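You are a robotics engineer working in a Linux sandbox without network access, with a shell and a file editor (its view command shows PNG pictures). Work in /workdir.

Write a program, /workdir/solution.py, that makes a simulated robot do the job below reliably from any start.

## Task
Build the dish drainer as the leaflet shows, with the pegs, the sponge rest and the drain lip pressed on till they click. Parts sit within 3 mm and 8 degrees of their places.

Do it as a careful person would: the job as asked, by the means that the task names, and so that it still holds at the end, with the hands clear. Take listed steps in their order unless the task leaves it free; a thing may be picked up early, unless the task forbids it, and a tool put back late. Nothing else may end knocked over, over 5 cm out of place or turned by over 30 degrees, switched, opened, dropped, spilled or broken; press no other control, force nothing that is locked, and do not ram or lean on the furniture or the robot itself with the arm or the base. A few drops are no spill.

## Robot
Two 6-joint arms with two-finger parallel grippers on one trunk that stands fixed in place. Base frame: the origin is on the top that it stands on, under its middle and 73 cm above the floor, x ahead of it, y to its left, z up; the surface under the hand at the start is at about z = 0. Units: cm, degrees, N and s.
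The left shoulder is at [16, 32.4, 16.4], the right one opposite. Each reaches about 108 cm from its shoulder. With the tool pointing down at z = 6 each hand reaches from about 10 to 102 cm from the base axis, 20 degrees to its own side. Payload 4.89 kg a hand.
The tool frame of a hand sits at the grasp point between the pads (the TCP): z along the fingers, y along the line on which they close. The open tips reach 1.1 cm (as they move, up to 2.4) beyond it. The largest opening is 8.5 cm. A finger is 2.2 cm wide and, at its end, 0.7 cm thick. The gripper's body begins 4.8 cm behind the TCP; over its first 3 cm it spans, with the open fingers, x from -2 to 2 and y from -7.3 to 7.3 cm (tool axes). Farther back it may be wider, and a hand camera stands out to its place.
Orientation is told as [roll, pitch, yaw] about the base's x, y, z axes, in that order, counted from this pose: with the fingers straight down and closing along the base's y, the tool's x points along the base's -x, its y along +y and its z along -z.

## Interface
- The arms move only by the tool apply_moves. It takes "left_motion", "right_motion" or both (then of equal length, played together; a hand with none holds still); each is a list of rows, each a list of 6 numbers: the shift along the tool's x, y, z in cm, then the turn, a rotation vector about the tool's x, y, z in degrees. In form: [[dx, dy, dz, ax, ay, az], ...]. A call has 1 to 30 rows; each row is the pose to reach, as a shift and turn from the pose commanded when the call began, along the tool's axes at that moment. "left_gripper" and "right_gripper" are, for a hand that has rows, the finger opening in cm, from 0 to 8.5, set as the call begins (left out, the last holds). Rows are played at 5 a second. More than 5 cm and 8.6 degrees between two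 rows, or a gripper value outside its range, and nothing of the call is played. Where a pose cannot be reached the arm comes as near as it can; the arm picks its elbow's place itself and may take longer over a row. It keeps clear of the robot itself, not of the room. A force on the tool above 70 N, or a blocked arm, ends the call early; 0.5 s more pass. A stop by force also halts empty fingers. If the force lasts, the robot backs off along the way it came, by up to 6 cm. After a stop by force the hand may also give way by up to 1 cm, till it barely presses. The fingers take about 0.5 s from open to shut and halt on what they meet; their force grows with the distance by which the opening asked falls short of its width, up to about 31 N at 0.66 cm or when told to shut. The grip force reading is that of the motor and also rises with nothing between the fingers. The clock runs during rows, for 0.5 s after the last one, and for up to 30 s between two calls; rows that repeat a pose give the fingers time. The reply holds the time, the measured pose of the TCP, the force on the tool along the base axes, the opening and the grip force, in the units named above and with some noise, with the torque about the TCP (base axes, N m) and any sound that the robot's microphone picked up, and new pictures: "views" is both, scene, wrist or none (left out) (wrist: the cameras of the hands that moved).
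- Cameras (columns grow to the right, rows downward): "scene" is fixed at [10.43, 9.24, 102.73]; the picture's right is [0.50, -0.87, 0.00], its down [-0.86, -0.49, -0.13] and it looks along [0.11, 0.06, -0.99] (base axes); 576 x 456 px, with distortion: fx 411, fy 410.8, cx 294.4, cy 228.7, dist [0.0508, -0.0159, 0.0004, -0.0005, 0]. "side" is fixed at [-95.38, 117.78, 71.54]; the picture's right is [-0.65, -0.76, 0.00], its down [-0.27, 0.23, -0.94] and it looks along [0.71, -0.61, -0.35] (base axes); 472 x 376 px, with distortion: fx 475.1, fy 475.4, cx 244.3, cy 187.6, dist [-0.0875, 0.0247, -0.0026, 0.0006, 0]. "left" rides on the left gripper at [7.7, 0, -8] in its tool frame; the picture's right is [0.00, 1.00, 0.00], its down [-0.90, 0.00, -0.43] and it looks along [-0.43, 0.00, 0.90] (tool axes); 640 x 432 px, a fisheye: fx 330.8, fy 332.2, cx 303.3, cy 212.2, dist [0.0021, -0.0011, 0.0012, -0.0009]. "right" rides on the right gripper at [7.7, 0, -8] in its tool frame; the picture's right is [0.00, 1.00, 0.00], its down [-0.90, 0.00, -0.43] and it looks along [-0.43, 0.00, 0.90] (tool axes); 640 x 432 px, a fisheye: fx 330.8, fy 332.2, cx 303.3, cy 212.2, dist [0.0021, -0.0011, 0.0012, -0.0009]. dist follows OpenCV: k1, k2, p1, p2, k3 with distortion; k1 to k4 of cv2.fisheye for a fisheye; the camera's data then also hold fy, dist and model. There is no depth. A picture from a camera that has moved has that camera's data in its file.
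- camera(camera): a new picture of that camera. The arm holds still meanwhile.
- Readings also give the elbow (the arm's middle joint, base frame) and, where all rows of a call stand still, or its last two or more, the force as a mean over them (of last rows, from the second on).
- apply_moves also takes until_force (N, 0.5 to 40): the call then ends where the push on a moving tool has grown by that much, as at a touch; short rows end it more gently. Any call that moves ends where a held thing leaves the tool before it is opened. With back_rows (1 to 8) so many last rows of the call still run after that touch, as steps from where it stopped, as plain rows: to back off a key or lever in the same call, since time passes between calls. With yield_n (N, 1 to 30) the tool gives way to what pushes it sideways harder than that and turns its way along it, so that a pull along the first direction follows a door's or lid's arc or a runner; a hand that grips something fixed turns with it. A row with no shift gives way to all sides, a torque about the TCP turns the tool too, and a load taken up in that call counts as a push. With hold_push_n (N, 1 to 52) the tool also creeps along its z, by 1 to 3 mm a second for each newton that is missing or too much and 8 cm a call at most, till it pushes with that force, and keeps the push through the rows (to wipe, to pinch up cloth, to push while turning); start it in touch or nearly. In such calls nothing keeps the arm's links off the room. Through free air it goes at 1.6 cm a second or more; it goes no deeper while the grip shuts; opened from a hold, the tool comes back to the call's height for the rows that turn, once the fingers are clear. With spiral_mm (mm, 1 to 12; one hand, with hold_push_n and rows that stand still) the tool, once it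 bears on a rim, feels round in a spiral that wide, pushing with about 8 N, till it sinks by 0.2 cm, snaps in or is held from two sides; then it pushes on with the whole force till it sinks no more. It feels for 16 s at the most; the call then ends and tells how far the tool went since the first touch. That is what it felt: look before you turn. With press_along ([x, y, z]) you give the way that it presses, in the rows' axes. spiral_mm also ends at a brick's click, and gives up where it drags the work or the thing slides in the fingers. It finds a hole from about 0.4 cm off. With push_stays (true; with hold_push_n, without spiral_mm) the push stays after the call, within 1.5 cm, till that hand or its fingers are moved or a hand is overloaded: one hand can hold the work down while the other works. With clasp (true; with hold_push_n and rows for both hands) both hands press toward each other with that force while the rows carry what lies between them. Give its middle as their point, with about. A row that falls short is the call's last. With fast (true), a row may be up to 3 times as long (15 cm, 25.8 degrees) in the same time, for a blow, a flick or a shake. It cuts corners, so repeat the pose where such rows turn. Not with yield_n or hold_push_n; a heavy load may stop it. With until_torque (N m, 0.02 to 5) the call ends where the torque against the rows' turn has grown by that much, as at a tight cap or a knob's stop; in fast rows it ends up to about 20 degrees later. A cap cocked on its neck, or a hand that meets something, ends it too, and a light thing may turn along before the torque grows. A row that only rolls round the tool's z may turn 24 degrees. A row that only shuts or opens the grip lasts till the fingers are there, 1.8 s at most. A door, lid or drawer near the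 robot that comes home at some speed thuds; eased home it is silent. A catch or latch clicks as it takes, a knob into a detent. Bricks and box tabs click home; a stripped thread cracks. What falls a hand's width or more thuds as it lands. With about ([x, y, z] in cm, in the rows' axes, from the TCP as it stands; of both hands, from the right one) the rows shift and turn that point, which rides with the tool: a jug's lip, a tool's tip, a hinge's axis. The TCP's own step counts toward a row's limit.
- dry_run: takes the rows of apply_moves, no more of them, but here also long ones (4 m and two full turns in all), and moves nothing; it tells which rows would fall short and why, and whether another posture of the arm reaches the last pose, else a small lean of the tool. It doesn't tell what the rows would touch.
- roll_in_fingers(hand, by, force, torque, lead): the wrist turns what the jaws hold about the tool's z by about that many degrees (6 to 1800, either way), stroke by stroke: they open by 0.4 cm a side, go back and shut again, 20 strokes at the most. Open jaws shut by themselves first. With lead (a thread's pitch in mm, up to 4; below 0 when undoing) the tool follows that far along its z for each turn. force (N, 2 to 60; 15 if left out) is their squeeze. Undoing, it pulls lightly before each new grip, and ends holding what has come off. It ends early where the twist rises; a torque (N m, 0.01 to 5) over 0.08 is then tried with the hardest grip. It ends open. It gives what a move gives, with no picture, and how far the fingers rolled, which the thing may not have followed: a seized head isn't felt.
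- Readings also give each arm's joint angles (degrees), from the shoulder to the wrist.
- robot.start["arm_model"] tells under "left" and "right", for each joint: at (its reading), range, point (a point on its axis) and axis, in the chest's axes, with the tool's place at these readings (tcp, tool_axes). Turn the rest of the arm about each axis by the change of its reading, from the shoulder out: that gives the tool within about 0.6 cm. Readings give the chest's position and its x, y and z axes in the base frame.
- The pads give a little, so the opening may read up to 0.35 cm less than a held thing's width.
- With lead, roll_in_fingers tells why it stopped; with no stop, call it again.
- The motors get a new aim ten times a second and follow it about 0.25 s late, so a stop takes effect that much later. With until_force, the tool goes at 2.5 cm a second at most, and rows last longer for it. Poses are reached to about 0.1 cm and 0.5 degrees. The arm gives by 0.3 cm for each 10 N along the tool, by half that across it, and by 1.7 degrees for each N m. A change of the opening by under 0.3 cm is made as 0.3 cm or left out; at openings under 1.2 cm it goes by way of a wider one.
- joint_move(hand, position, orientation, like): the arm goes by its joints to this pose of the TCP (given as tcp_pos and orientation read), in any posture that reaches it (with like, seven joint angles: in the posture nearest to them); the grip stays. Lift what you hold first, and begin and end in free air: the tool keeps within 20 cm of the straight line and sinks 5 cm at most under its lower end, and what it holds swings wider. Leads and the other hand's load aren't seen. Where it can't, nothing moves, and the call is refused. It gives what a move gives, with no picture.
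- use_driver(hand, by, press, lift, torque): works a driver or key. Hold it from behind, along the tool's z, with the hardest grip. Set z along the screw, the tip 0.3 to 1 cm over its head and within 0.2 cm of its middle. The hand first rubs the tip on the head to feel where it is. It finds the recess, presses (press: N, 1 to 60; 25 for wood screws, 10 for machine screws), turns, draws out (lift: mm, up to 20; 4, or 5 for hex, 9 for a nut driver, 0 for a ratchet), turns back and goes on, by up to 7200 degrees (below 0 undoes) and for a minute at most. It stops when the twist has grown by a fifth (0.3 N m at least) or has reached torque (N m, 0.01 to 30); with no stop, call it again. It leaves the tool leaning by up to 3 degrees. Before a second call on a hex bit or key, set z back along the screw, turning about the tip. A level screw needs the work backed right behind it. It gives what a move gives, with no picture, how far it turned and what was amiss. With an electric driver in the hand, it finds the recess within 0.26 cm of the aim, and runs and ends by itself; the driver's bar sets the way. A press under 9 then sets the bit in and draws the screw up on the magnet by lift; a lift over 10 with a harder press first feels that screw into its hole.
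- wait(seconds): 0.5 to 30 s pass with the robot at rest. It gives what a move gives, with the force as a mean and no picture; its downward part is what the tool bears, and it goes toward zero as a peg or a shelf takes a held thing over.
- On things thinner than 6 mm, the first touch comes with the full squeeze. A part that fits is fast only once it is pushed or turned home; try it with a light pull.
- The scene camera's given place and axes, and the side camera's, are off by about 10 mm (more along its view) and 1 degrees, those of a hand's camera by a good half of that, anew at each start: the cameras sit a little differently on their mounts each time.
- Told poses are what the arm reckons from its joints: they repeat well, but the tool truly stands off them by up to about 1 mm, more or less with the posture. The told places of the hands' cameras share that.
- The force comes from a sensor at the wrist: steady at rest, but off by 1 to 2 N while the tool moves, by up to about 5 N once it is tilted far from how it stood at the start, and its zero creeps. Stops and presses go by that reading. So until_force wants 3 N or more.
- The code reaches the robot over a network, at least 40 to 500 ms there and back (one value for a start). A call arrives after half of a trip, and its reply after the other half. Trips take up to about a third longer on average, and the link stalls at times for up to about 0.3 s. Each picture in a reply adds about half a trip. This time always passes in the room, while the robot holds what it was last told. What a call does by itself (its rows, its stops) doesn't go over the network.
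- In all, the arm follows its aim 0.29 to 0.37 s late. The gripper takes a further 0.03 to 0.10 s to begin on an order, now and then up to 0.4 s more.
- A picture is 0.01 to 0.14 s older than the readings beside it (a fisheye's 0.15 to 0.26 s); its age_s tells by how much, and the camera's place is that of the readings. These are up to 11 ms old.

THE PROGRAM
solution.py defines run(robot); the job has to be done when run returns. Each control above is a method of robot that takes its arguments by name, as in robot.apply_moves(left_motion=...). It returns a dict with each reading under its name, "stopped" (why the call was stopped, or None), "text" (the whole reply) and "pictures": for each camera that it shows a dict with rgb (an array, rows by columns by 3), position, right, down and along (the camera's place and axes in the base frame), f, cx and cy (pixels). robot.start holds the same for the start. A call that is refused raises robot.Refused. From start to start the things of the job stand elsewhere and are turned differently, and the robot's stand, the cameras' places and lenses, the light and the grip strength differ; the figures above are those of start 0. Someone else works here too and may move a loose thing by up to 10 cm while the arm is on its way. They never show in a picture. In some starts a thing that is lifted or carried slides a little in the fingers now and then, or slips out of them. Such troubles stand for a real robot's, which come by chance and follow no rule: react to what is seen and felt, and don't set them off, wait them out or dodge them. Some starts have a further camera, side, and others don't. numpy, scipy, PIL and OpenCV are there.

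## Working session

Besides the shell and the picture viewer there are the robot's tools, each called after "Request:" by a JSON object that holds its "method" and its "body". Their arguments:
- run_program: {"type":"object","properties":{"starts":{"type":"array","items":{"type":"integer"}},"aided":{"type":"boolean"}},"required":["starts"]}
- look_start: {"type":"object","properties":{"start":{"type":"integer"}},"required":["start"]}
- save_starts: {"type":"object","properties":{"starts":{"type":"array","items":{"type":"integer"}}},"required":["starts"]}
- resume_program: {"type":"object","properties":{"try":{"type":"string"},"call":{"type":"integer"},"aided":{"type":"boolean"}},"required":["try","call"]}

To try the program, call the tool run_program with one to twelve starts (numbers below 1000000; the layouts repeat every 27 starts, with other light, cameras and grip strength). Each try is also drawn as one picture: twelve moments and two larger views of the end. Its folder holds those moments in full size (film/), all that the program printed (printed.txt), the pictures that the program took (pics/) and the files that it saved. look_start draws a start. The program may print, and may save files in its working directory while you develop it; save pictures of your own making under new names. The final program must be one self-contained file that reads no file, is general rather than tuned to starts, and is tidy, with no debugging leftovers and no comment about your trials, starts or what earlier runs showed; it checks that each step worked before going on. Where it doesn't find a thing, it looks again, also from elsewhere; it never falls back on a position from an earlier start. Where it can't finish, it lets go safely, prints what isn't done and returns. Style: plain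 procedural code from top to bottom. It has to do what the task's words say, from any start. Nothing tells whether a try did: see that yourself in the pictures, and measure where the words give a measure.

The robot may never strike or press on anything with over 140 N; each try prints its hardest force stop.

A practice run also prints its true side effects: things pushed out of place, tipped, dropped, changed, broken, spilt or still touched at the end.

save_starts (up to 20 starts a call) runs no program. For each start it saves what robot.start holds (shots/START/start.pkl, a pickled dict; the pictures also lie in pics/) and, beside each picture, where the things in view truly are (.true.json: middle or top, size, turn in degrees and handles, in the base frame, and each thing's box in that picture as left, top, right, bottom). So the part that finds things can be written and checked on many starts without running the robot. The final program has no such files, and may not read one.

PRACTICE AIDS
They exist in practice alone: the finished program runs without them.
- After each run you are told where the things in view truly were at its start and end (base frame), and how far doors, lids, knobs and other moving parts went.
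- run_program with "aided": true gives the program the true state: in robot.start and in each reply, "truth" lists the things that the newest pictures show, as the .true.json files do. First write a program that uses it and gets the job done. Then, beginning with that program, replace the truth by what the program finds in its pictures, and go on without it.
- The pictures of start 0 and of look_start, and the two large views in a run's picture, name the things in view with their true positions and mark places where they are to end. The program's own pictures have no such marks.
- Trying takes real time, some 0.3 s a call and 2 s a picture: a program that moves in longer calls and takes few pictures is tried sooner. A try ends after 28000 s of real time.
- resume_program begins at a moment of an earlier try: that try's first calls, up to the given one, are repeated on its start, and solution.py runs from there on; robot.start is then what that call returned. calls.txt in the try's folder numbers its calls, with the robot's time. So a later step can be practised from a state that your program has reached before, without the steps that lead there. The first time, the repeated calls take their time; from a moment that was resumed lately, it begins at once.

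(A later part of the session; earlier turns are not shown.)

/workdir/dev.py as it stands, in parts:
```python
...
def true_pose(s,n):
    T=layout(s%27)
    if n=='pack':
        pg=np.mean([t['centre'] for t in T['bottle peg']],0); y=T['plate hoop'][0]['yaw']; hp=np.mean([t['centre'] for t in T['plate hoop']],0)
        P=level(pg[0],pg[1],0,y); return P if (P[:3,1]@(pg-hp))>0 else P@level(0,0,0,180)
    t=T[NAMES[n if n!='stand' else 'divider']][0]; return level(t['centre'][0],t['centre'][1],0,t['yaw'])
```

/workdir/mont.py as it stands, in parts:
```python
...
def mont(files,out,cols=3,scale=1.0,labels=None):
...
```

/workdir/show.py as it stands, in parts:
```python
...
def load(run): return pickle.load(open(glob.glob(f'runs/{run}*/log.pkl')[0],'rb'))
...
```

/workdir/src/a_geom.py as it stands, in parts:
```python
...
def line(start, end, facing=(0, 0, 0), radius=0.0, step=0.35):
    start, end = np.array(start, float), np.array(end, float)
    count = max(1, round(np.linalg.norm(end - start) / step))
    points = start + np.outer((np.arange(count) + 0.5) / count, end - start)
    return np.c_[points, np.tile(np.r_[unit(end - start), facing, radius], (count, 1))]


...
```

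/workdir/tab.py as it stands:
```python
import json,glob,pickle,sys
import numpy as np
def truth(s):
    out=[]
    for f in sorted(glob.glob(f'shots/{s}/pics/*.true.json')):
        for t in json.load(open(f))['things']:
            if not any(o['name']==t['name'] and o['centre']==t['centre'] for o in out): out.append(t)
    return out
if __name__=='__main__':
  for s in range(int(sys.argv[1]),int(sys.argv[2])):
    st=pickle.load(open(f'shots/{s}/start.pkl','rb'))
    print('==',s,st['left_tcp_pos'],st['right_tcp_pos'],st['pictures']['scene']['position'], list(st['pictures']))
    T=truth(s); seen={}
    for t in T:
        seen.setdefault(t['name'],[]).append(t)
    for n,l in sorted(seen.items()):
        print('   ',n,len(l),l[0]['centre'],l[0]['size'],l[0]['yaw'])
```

```bash
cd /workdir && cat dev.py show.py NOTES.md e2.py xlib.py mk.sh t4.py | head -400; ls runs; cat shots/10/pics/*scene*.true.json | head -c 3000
```

```text
import os
os.environ['OMP_NUM_THREADS']='1'; os.environ['OPENBLAS_NUM_THREADS']='1'
import pickle,glob,time,sys
for f in sorted(glob.glob('/workdir/src/*.py')): exec(compile(open(f).read(),f,'exec'))
from mont import mont
from lay import layout
np.set_printoptions(precision=3,suppress=True,linewidth=170)
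def draw(view,items,pad=25,size=400,gam=.75,full=False):
    P=[outline(view,m,p)[1] for m,p in items]; px=np.concatenate(P) if P else np.zeros((0,2))
    if full or not len(px): lo=np.zeros(2,int); hi=np.array([640,432])
    else: lo=np.maximum(px.min(0)-pad,0).astype(int); hi=np.minimum(px.max(0)+pad,(640,432)).astype(int)
    im=view['image'][lo[1]:hi[1],lo[0]:hi[0],::-1]
    scale=size/max(im.shape[:2])
    im=cv2.resize((255*(im/255.)**gam).astype(np.uint8),None,fx=scale,fy=scale,interpolation=cv2.INTER_CUBIC)
    for k,px in enumerate(P):
        for q in (px-lo+.5)*scale-.5: cv2.circle(im,(int(q[0]*16),int(q[1]*16)),11,[(255,0,255),(0,255,0),(255,255,0),(0,0,255)][k%4],-1,cv2.LINE_AA,4)
    return im
NAMES={'base':'drainer base','lip':'drain lip','rest':'sponge rest','holder':'cutlery holder','stand':'slotted block','divider':'cutlery divider','pack':'packing block','leaflet':'drainer leaflet','hoop':'plate hoop','peg':'bottle peg'}
def true_pose(s,n):
    T=layout(s%27)
    if n=='pack':
        pg=np.mean([t['centre'] for t in T['bottle peg']],0); y=T['plate hoop'][0]['yaw']; hp=np.mean([t['centre'] for t in T['plate hoop']],0)
        P=level(pg[0],pg[1],0,y); return P if (P[:3,1]@(pg-hp))>0 else P@level(0,0,0,180)
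    t=T[NAMES[n if n!='stand' else 'divider']][0]; return level(t['centre'][0],t['centre'][1],0,t['yaw'])
import sys
from dev import *
def load(run): return pickle.load(open(glob.glob(f'runs/{run}*/log.pkl')[0],'rb'))
def tool_of(last,h):
    T=frame(last[h+'_tcp_pos']); T[:3,:3]=Rotation.from_euler('xyz',last[h+'_orientation'],degrees=True).as_matrix(); return T@DOWN
NOMINAL=frame((7.7,0,-8)); NOMINAL[:3,:3]=unit(np.array([[0,1,0],[-.9023,0,-.4311],[-.4311,0,.9023]])).T
def mk(l,mount=None):
    v=make_view(l['pic'],tool_of(l['last'],l['cam']),l.get('mount',NOMINAL) if mount is None else mount); v['hand']=l['cam']
    v['hidden']=[(v['tool'],gripper_solids(np.clip(l['last'][l['cam']+'_finger_gap'],0,8.5)))]; return v
if __name__=='__main__':
    L=load(sys.argv[1]); idx=eval(sys.argv[2]); x0,y0,x1,y1=eval(sys.argv[3]); cols=int(sys.argv[4]); sc=float(sys.argv[5])
    mont([(255*(L[i]['pic']['rgb'][y0:y1,x0:x1,::-1]/255.)**.7).astype(np.uint8) for i in idx],'v/a.png',cols,sc,[f"{i} {L[i]['tag']}" for i in idx])
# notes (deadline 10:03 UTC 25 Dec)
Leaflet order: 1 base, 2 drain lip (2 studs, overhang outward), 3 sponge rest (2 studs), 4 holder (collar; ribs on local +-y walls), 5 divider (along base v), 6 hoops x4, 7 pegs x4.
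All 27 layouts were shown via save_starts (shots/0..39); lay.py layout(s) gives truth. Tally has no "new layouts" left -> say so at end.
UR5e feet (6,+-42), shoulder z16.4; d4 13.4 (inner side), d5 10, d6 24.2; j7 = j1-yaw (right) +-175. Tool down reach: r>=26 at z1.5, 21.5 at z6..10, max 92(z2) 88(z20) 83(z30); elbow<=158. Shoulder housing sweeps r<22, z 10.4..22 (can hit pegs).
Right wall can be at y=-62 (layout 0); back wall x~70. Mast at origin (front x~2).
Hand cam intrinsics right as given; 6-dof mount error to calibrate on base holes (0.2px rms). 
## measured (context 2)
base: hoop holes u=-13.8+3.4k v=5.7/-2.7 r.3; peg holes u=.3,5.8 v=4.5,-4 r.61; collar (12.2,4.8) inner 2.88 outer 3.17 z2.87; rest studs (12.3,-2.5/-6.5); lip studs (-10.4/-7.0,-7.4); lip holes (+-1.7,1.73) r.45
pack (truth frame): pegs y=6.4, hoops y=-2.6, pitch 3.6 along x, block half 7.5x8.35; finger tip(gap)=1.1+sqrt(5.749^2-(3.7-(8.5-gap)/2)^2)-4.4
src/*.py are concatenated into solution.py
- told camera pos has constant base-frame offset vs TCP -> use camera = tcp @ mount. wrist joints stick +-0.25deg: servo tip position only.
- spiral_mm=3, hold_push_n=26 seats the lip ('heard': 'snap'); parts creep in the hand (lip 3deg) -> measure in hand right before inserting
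def run(robot):
    init(robot); h='right'; S['mount'][h]=frame((0.007,0.279,0.308),(0.03,0.159,-0.181))
    try:
        r=still(h,3,hold_push_n=26,spiral_mm=3,say='spiral'); print(r['text'][-900:]); print([k for k in r if not k.startswith(('left','right'))])
        look(h,'spiralled')
        still(h,8,hold_push_n=28,say='push')
        still(h,4,gap=7,say='open'); shift(h,(0,0,8),step=2,hold=2); v=look(h,'done')
        T=tcp(h); print(as_row(T))
        rng=np.random.default_rng(1); acc=np.eye(4)
        for rows in ([[0,0,-.3,0,0,0],[0,0,0,0,0,0]],[[0,0,-.3,0,0,0],[0,0,0,0,0,0]],[[.03,0,0,0,0,0]],[[.03,0,0,0,0,0]],[[.03,0,0,0,0,0]],[[.03,0,0,0,0,0]],[[0,0,-.3,0,0,0],[0,0,0,0,0,0]],[[0,0,-.15,0,0,0],[0,0,0,0,0,0]],[[0,0,-1,0,0,0],[0,0,0,0,0,0]],[[0,0,-.3,0,0,0],[0,0,0,0,0,0]],[[0,0,0,.2,0,0]],[[0,0,-.3,0,0,0],[0,0,0,0,0,0]],[[0,0,0,0,0,.2]],[[0,0,.3,0,0,0]],[[0,0,.5,0,0,0]],[[0,0,-3,0,0,0]],[[0,0,.3,0,0,0]],[[0,0,.3,0,0,0]],[[4,0,0,0,0,8]],[[0,0,.3,0,0,0]],[[0,0,.3,0,0,0]]):
            call(h,rows+[rows[-1]]*2); acc=acc@frame(rows[-1][:3],rows[-1][3:]); print(rows[0],len(rows),as_row(inverse(T@acc)@tcp(h)))
    finally: save()

import pickle
np.set_printoptions(precision=3,suppress=True,linewidth=170)
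S={'mount':{h:np.eye(4) for h in HANDS},'log':[]}
def init(robot): S['robot']=robot; S['last']=robot.start
def tcp(h):
    r=S['last']; T=frame(r[h+'_tcp_pos']); T[:3,:3]=Rotation.from_euler('xyz',r[h+'_orientation'],degrees=True).as_matrix()
    return T@DOWN
def call(h,rows,gap=None,say=None,**k):
    a={h+'_motion':[list(map(float,r)) for r in rows]}
    if gap is not None: a[h+'_gripper']=gap
    r=S['robot'].apply_moves(**a,**k); S['last']=r
    extra=[l for l in r['text'].split('\n') if not any(l.startswith(p) for p in ('left_','right_','chest','time_s','left joints','right joints','truth'))]
    if say or extra or r['stopped']:
        print(f"  [{say}] t={r['time_s']} p={r[h+'_tcp_pos']} o={r[h+'_orientation']} F={r.get(h+'_mean force',r[h+'_wrist_force'])} M={r[h+'_moment']} gap={r[h+'_finger_gap']}/{r[h+'_grasp_force']} stop={r['stopped']}",*[e[:300] for e in extra if not r['stopped'] or r['stopped'] not in e])
    return r
def goto(h,T,gap=None,step=4.5,hold=0,**k):
    while True:
        d=as_row(inverse(tcp(h))@T); n=int(max(1,np.ceil(np.linalg.norm(d[:3])/step),np.ceil(np.linalg.norm(d[3:])/8)))
        r=call(h,([d*(i+1)/n for i in range(n)]+[d]*hold)[:30],gap,**k)
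        if n<=30 or r['stopped']: return r
def shift(h,v,step=1.0,hold=0,**k):
    d=np.r_[tcp(h)[:3,:3].T@np.array(v,float),0,0,0]; n=int(max(1,np.ceil(np.linalg.norm(v)/step)))
    return call(h,[d*(i+1)/n for i in range(n)]+[d]*hold,**k)
def still(h,n=3,**k): return call(h,[np.zeros(6)]*n,**k)
def servo(h,T,n=3,say=False):
    goto(h,T,hold=2)
    for i in range(n+1):
        e=as_row(inverse(tcp(h))@T)
        if say: print('  servo',e)
        if i==n or (np.abs(e[:3]).max()<.02 and np.abs(e[3:]).max()<.12): break
        call(h,[e]*2)
def look(h,tag=''):
    pic=S['robot'].camera(camera=h)['pictures'][h]
    S['log'].append(dict(tag=tag,cam=h,pic=pic,last={k:v for k,v in S['last'].items() if k!='pictures'},mount=S['mount'][h]))
    v=make_view(pic,S['mount'][h]); v['hidden']=[(tcp(h),gripper_solids(S['last'][h+'_finger_gap']))]; return v
def save(): pickle.dump(S['log'],open('log.pkl','wb'))
def aim(target,dist,yaw,pitch):
    R=frame(turn=Z*yaw)@frame(turn=Y*pitch)@DOWN
    return frame(np.array(target)-moved(R,np.array([7.7,0,-8])+dist*np.array([-.431,0,.9023])))@R
def truth(n,r=None): return [t for t in (r or S['robot'].start)['truth'] if t['name']==n]
def near_yaw(h,G,alts=(0,180)):
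    """the turned grasp whose yaw is nearest to the arm's comfortable one"""
    f=np.array([6,-42 if h=='right' else 42]); th=np.degrees(np.arctan2(*(G[1::-1,3]-f[::-1])))+(-15 if h=='right' else 15)*-1
    return min((G@frame(turn=Z*a) for a in alts),key=lambda T:abs(wrapped(yaw_of(T@DOWN)-th)))
def lift(h,z): shift(h,(0,0,max(0,z-tcp(h)[2,3])),step=4.5)
def calib(h,base):
    V=[]
    for yaw,pitch,dist in ((-60,10,28),(0,25,36),(60,0,24),(120,10,28)):
        goto(h,aim(base[:3,3]+(0,0,2),dist,yaw if h=='right' else -yaw,pitch),hold=3); v=look(h,'cal')
        sc,v['base']=search(v,SHAPES['base'],base,2,np.arange(-4,5,1),.25)[0]; V.append(v); print('cal',sc,as_row(v['base']))
    S['mount'][h],base=calibrate(V,S['mount'][h],V[0]['base']); print('mount',as_row(S['mount'][h]),as_row(base),support(V,SHAPES['base'],base))
    return base
#!/bin/bash
# usage: mk.sh exp.py  -> experiment build
cat src/[a-c]_*.py xlib.py $1 > solution.py
from dev import *
def mkjob(s):
    th={n:{'on':None,'pose':true_pose(s,n)} for n in ('base','lip','rest','holder','stand','pack')}
    try: th['leaflet']={'on':None,'pose':true_pose(s,'leaflet')}
    except KeyError: th['leaflet']={'on':None,'pose':level(62,0,0,-90)}
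    th['divider']={'on':'stand','pose':level(0,0,.4)}
    for k,x in enumerate(PACK_ROW): th[f'hoop {k}']={'on':'pack','pose':level(x,-9,.4)}
    for k,x in enumerate(PACK_ROW): th[f'peg {k}']={'on':'pack','pose':level(x,0,.4)}
    return {'things':th,'side':min(-60,min(th[n]['pose'][1,3] for n in ('lip','rest','holder','stand'))-22),'back':max(70,th['leaflet']['pose'][0,3]+11)}
if __name__=='__main__':
  for s in range(int(sys.argv[1]),27,2):
    job=mkjob(s); out=f'{s:2d} '; t0=time.time(); free={k:list(v) for k,v in SEATS.items()}
    for n in ['lip','rest','holder','divider']+[f'hoop {k}' for k in range(4)]+[f'peg {k}' for k in range(4)]:
        k=kind_of(n); seat=max(free[k],key=lambda q:min(np.linalg.norm(moved(place_of(job,'base'),q)-FEET[h]) for h in HANDS)); free[k].remove(seat)
        P=plans(job,n,place_of(job,n),seat_poses(job,n,seat),grips(GRIPS[k],20 if k in SHIFTING_GRIPS else 40))
        pk=lambda p:[np.allclose(q,p['parked']) for q in parking_poses(other_hand(p['hand']))].index(True)
        if P: out+=f"{P[0]['hand'][0].upper()}{P[0]['lean']}{'p%d'%pk(P[0]) if pk(P[0]) else ''} "
        else:
            P=shifting_plans(job,n,seat) if k in SHIFTING_GRIPS else []
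            out+=f"[{n} "+(f"{P[0]['hand'][0].upper()}{P[0]['lean']} w{P[0]['width']} p{pk(P[0])} {P[0]['target'][:2,3]}" if P else 'NONE')+'] '
        job['things'][n]={'on':'base','pose':level(*seat)}
    print(out,'%.0fs'%(time.time()-t0),flush=True)
003_start8
004_start8
005_start8
006_start0
006_start1
006_start10
006_start11
006_start12
006_start2
006_start3
006_start4
006_start5
006_start6
006_start7
006_start9
007_start10
008_start10
{"time_s": 0.0, "things": [{"name": "drainer base", "centre": [25.5, -9.3, 1.5], "size": [32.0, 18.0, 2.9], "yaw": -91.0, "tilt": 0, "foot_top_z": [0.0, 2.9], "box": [234, 202, 414, 315]}, {"name": "plate hoop", "centre": [29.6, 23.9, 4.8], "size": [0.6, 9.2, 8.9], "yaw": -70.0, "tilt": 0, "foot_top_z": [0.4, 9.3], "box": [125, 230, 154, 278]}, {"name": "plate hoop", "centre": [30.8, 20.5, 4.8], "size": [0.6, 9.2, 8.9], "yaw": -70.0, "tilt": 0, "foot_top_z": [0.4, 9.3], "box": [143, 221, 172, 269]}, {"name": "plate hoop", "centre": [32.1, 17.2, 4.8], "size": [0.6, 9.2, 8.9], "yaw": -70.0, "tilt": 0, "foot_top_z": [0.4, 9.3], "box": [162, 212, 190, 260]}, {"name": "plate hoop", "centre": [33.3, 13.8, 4.8], "size": [0.6, 9.2, 8.9], "yaw": -70.0, "tilt": 0, "foot_top_z": [0.4, 9.3], "box": [180, 204, 207, 251]}, {"name": "cutlery holder", "centre": [43.2, -3.0, 4.3], "size": [5.6, 5.6, 8.5], "yaw": 135.0, "tilt": 0, "foot_top_z": [0.0, 8.5], "box": [255, 142, 298, 195]}, {"name": "cutlery divider", "centre": [36.3, -31.9, 5.4], "size": [0.4, 4.9, 10.0], "yaw": -87.0, "tilt": 0, "foot_top_z": [0.4, 10.4], "box": [426, 164, 443, 200]}, {"name": "bottle peg", "centre": [38.0, 27.1, 6.3], "size": [1.6, 1.6, 11.8], "yaw": 110.0, "tilt": 0, "foot_top_z": [0.4, 12.2], "box": [104, 198, 127, 219]}, {"name": "bottle peg", "centre": [39.3, 23.7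, 6.3], "size": [1.6, 1.6, 11.8], "yaw": 110.0, "tilt": 0, "foot_top_z": [0.4, 12.2], "box": [123, 189, 145, 210]}, {"name": "bottle peg", "centre": [40.5, 20.3, 6.3], "size": [1.6, 1.6, 11.8], "yaw": 110.0, "tilt": 0, "foot_top_z": [0.4, 12.2], "box": [142, 180, 162, 202]}, {"name": "bottle peg", "centre": [41.8, 16.9, 6.3], "size": [1.6, 1.6, 11.8], "yaw": 110.0, "tilt": 0, "foot_top_z": [0.4, 12.2], "box": [160, 171, 179, 194]}, {"name": "sponge rest", "centre": [35.2, -44.7, 1.4], "size": [5.6, 7.4, 2.7], "yaw": 49.0, "tilt": 0, "foot_top_z": [0.0, 2.7], "box": [475, 162, 519, 207]}, {"name": "drain lip", "centre": [50.9, -44.1, 0.8], "size": [5.4, 5.7, 1.6], "yaw": 149.0, "tilt": 0, "foot_top_z": [0.0, 1.6], "box": [456, 96, 494, 132]}, {"name": "drainer leaflet", "centre": [60.7, -8.4, 13.3], "size": [42.0, 19.3, 26.5], "yaw": -89.0, "tilt": 0, "foot_top_z": [0.0, 26.5], "box": [172, -3, 412, 150]}, {"name": "slotted block", "centre": [36.3, -31.9, 1.2], "size": [5.0, 6.4, 2.4], "yaw": -87.0, "tilt": 0, "foot_top_z": [0.0, 2.4], "box": [411, 171, 447, 208]}, {"name": "packing block", "centre": [33.8, 19.8, 1.6], "size": [15.0, 16.7, 3.2], "yaw": -70.0, "tilt": 0, "foot_top_z": [0.0, 3.2], "box": [110, 177, 221, 291]}]}
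```

Request:
{"method": "look_start", "body": {"start": 10}}

```text
time_s: 0.0
left_tcp_pos: [55.78, 5.33, 27.28]
left_orientation: [0.0, 0.4, 0.3]
left_wrist_force: [0.0, 0.0, 0.0]
left_moment: [0.0, 0.0, 0.0]
left_finger_gap: 8.52
left_grasp_force: 0.2
left_joint angles: [23.8, 16.0, 0.0, 82.4, 98.1, 89.9, 24.1]
left_elbow: [16.41, 36.6, 57.29]
right_tcp_pos: [50.79, -40.74, 24.33]
right_orientation: [0.0, 0.0, -0.1]
right_wrist_force: [0.0, 0.0, 0.0]
right_moment: [0.0, 0.0, 0.0]
right_finger_gap: 8.52
right_grasp_force: 0.1
right_joint angles: [-15.8, -7.0, 0.0, 111.8, 104.9, 90.0, -15.7]
right_elbow: [1.2, -39.9, 58.6]
chest position: [0.0, -0.0, 16.4]
chest axes: [[1.0, 0.0004, 0.0], [-0.0004, 1.0, 0.0], [0.0, 0.0, 1.0]]
pictures: runs/009_start10/pics/000_scene.png, runs/009_start10/pics/000_right.png, runs/009_start10/pics/000_left.png, runs/009_start10/pics/000_side.png
```

View /workdir/runs/009_start10/pics/000_scene.png

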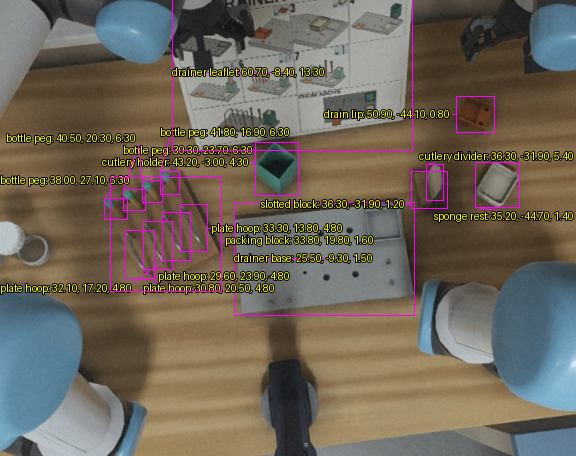

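```bash
cd /workdir && cat runs/008_start10/printed.txt | head -30; ls runs/003_start8 runs/003_start8/pics | head -40; cat lay.py mont.py
```

```text
  [spiral] t=50.8 p=[17.72, -0.47, 4.56] o=[0.2, -0.4, 179.4] F=[-1.01, -1.42, 8.71] M=[-0.07, 0.15, 0.04] gap=5.4/31.7 stop=stopped in row 3 (right hand): it sank and bears again, or is held from two sides; the commanded pose is now the measured one the right tool went since the first touch: [-0.24, -0.14, -0.84] heard: snap
eft_mean force: [0.24, -0.06, -0.06]
left_moment: [-0.01, 0.02, 0.0]
left_finger_gap: 8.52
left_grasp_force: 0.1
left_joint angles: [23.8, 16.0, 0.0, 82.4, 98.1, 89.9, 24.2]
left_elbow: [16.41, 36.6, 57.29]
right_tcp_pos: [17.72, -0.47, 4.56]
right_orientation: [0.2, -0.4, 179.4]
right_wrist_force: [-0.1, -0.5, 1.6]
right_mean force: [-1.01, -1.42, 8.71]
right_moment: [-0.07, 0.15, 0.04]
right_finger_gap: 5.4
right_grasp_force: 31.7
right_joint angles: [56.0, 7.5, 0.0, 131.8, 138.9, 89.7, -123.4]
right_elbow: [8.51, -37.0, 58.48]
right joints allow a turn about the tool's z of: [290.0, -50.0]
the right tool went since the first touch: [-0.24, -0.14, -0.84]
chest position: [0.0, -0.0, 16.4]
chest axes: [[1.0, 0.0, 0.0], [0.0, 1.0, 0.0], [0.0, 0.0, 1.0]]
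heard: snap
stopped in row 3 (right hand): it sank and bears again, or is held from two sides; the commanded pose is now the measured one
['stopped', 'text', 'time_s', 'the right tool went since the first touch', 'chest position', 'chest axes', 'heard', 'stopped in row 3 (right hand)', 'pictures']
  [push] t=53.4 p=[17.72, -0.47, 4.55] o=[0.2, -0.2, 179.5] F=[-3.33, -5.98, 24.37] M=[-0.2, 0.16, 0.04] gap=5.4/31.4 stop=None
  [open] t=56.0 p=[17.72, -0.47, 4.55] o=[0.1, -0.2, 179.5] F=[0.16, 0.21, 0.2] M=[-0.09, 0.05, 0.02] gap=7.05/0.1 stop=None
[ 17.66   -0.52   11.64  179.899  -0.785  -0.315]
[0, 0, -0.3, 0, 0, 0] 2 [ 0.01 -0.02  0.01 -0.   -0.    0.  ]
[0, 0, -0.3, 0, 0, 0] 2 [ 0.02 -0.03  0.04 -0.   -0.    0.  ]
[0.03, 0, 0, 0, 0, 0] 1 [-0.01 -0.03  0.03 -0.   -0.    0.  ]
[0.03, 0, 0, 0, 0, 0] 1 [ 0.09  -0.041  0.029 -0.    -0.     0.   ]
runs/003_start8:
calls.txt
film
film.png
log.pkl
pics
printed.txt
solution.py

runs/003_start8/pics:
000_left.json
000_left.png
000_right.json
000_right.png
000_scene.json
000_scene.png
000_side.json
000_side.png
007_right.json
007_right.png
009_right.json
009_right.png
012_right.json
012_right.png
014_right.json
014_right.png
016_right.json
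016_right.png
019_right.json
019_right.png
021_right.json
021_right.png
023_right.json
023_right.png
026_right.json
026_right.png
028_right.json
028_right.png
030_right.json
030_right.png
from tab import truth
import numpy as np
F={'L':np.array([6,42.]),'R':np.array([6,-42.])}
def layout(s):
    T={}
    for k in (s,s+27):
        try:
            for t in truth(k):
                if not any(o['centre']==t['centre'] for o in T.get(t['name'],[])): T.setdefault(t['name'],[]).append(t)
        except Exception: pass
    return T
if __name__=='__main__':
  for s in range(27):
    T=layout(s); b=T['drainer base'][0]; a=np.radians(b['yaw']); M=np.array([[np.cos(a),-np.sin(a)],[np.sin(a),np.cos(a)]])
    W=lambda u,v: np.array(b['centre'][:2])+M@[u,v]
    out=f'{s:2d} '
    def rr(ps): 
        return '/'.join('%2.0f-%2.0f'%(min(np.linalg.norm(p-F[h]) for p in ps),max(np.linalg.norm(p-F[h]) for p in ps)) if len(ps)>1 else '%2.0f'%np.linalg.norm(ps[0]-F[h]) for h in 'LR')
    for n,pl in (('drain lip',[W(-8.6,-8.5)]),('sponge rest',[W(12.4,-4.5)]),('cutlery holder',[W(12.4,5.2)]),('cutlery divider',[W(12.4,5.2)]),('plate hoop',[W(u,1.5) for u in (-13.7,-3.5)]),('bottle peg',[W(u,v) for u in (.35,5.85) for v in (4.5,-4)])):
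        pk=[np.array(t['centre'][:2]) for t in T[n]]
        out+=f"| {n.split()[1][:4]} {rr(pk)}>{rr(pl)}"+('M%.0f'%min(np.linalg.norm(p) for p in pk+pl) if min(np.linalg.norm(p) for p in pk+pl)<15 else '')+' '
    print(out)
import sys,cv2,numpy as np
def mont(files,out,cols=3,scale=1.0,labels=None):
    ims=[cv2.imread(f) if isinstance(f,str) else f for f in files]
    h=max(i.shape[0] for i in ims); w=max(i.shape[1] for i in ims)
    rows=(len(ims)+cols-1)//cols
    M=np.zeros((rows*h,cols*w,3),np.uint8)
    for k,i in enumerate(ims):
        r,c=divmod(k,cols); M[r*h:r*h+i.shape[0],c*w:c*w+i.shape[1]]=i
        lab=labels[k] if labels else (files[k][-28:] if isinstance(files[k],str) else str(k))
        cv2.putText(M,str(lab),(c*w+3,r*h+14),0,0.5,(0,255,255),1)
    if scale!=1: M=cv2.resize(M,None,fx=scale,fy=scale,interpolation=cv2.INTER_AREA if scale<1 else cv2.INTER_CUBIC)
    cv2.imwrite(out,M)
if __name__=='__main__':
    mont(sys.argv[4:],sys.argv[1],int(sys.argv[2]),float(sys.argv[3]))
```

```bash
cd /workdir && python - <<'E'
from mont import mont
import glob
mont([glob.glob(f'shots/{s}/pics/*scene.png')[0] for s in range(0,20)],'v/a.png',5,0.42,[str(s) for s in range(20)])
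import cv2
im=cv2.imread('shots/10/pics/000_scene.png'); cv2.imwrite('v/b.png',cv2.resize(im[170:330,0:200],None,fx=4,fy=4,interpolation=cv2.INTER_CUBIC))
E
```

```text
(no output)
```

View /workdir/v/a.png

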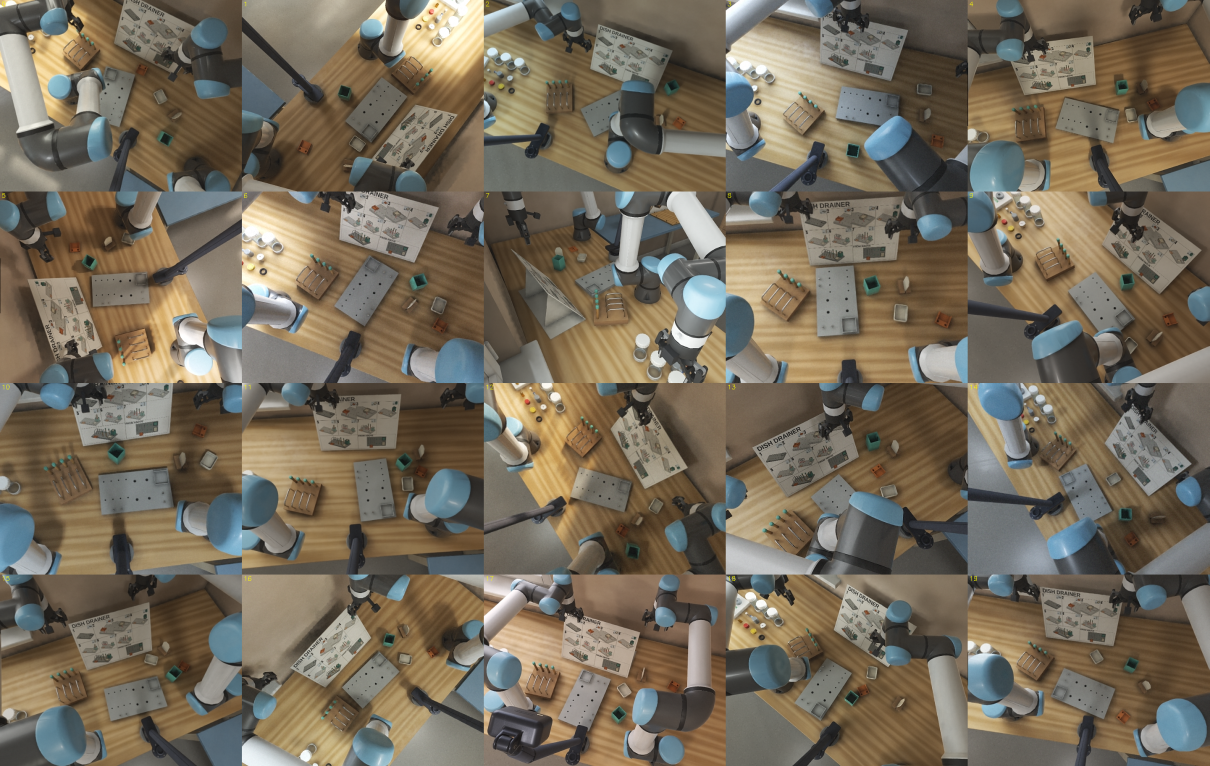

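View /workdir/v/b.png

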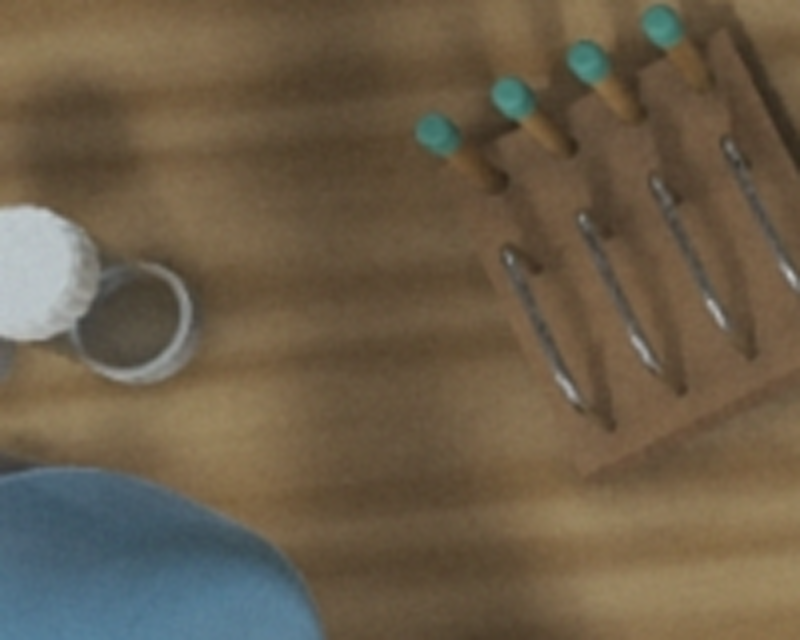

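```bash
cd /workdir && cat > t5.py <<'E'
from dev import *
import json
out=[]
for s in range(27):
    st=pickle.load(open(f'shots/{s}/start.pkl','rb')); p=st['pictures']['scene']
    xs=np.arange(75,-15,-.5); ys=np.arange(100,10,-.5)
    G=np.stack(np.meshgrid(xs,ys,[0.],indexing='ij'),-1)[:,:,0]
    R=np.array([p['right'],p['down'],p['along']]); L=(G-np.array(p['position']))@R.T
    px=(L[...,:2]/L[...,2:]*p['f']+[p['cx'],p['cy']]).astype(np.float32)
    im=cv2.remap(p['rgb'][...,::-1].copy(),px[...,0],px[...,1],cv2.INTER_LINEAR)
    for y in (50,70): cv2.line(im,(int((100-y)*2),0),(int((100-y)*2),179),(0,0,255),1)
    out.append(im); print(s,true_pose(s,'pack')[:2,3],end='; ')
mont(out,'v/a.png',7,.95,[str(s) for s in range(27)])
E
python t5.py
```

```text
0 [35.575 49.35 ]; 1 [41.25 42.8 ]; 2 [31.175  4.9  ]; 3 [25.35 11.85]; 4 [35.05 29.1 ]; 5 [36.95 27.95]; 6 [31.75 26.85]; 7 [37.75 39.9 ]; 8 [41.8 22.9]; 9 [29.6 23.2]; 10 [39.9 22. ]; 11 [30.25 24.45]; 12 [40.75  26.575]; 13 [33.05  47.275]; 14 [25.425 27.975]; 15 [44.925 31.4  ]; 16 [36. 39.]; 17 [33.05 31.1 ]; 18 [35.775 41.15 ]; 19 [38.925 33.15 ]; 20 [30.4 28.5]; 21 [47.175 27.55 ]; 22 [44.35 45.1 ]; 23 [42.625 31.1  ]; 24 [29.85  25.525]; 25 [29.7 23.7]; 26 [40.1 26.7]; 
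```

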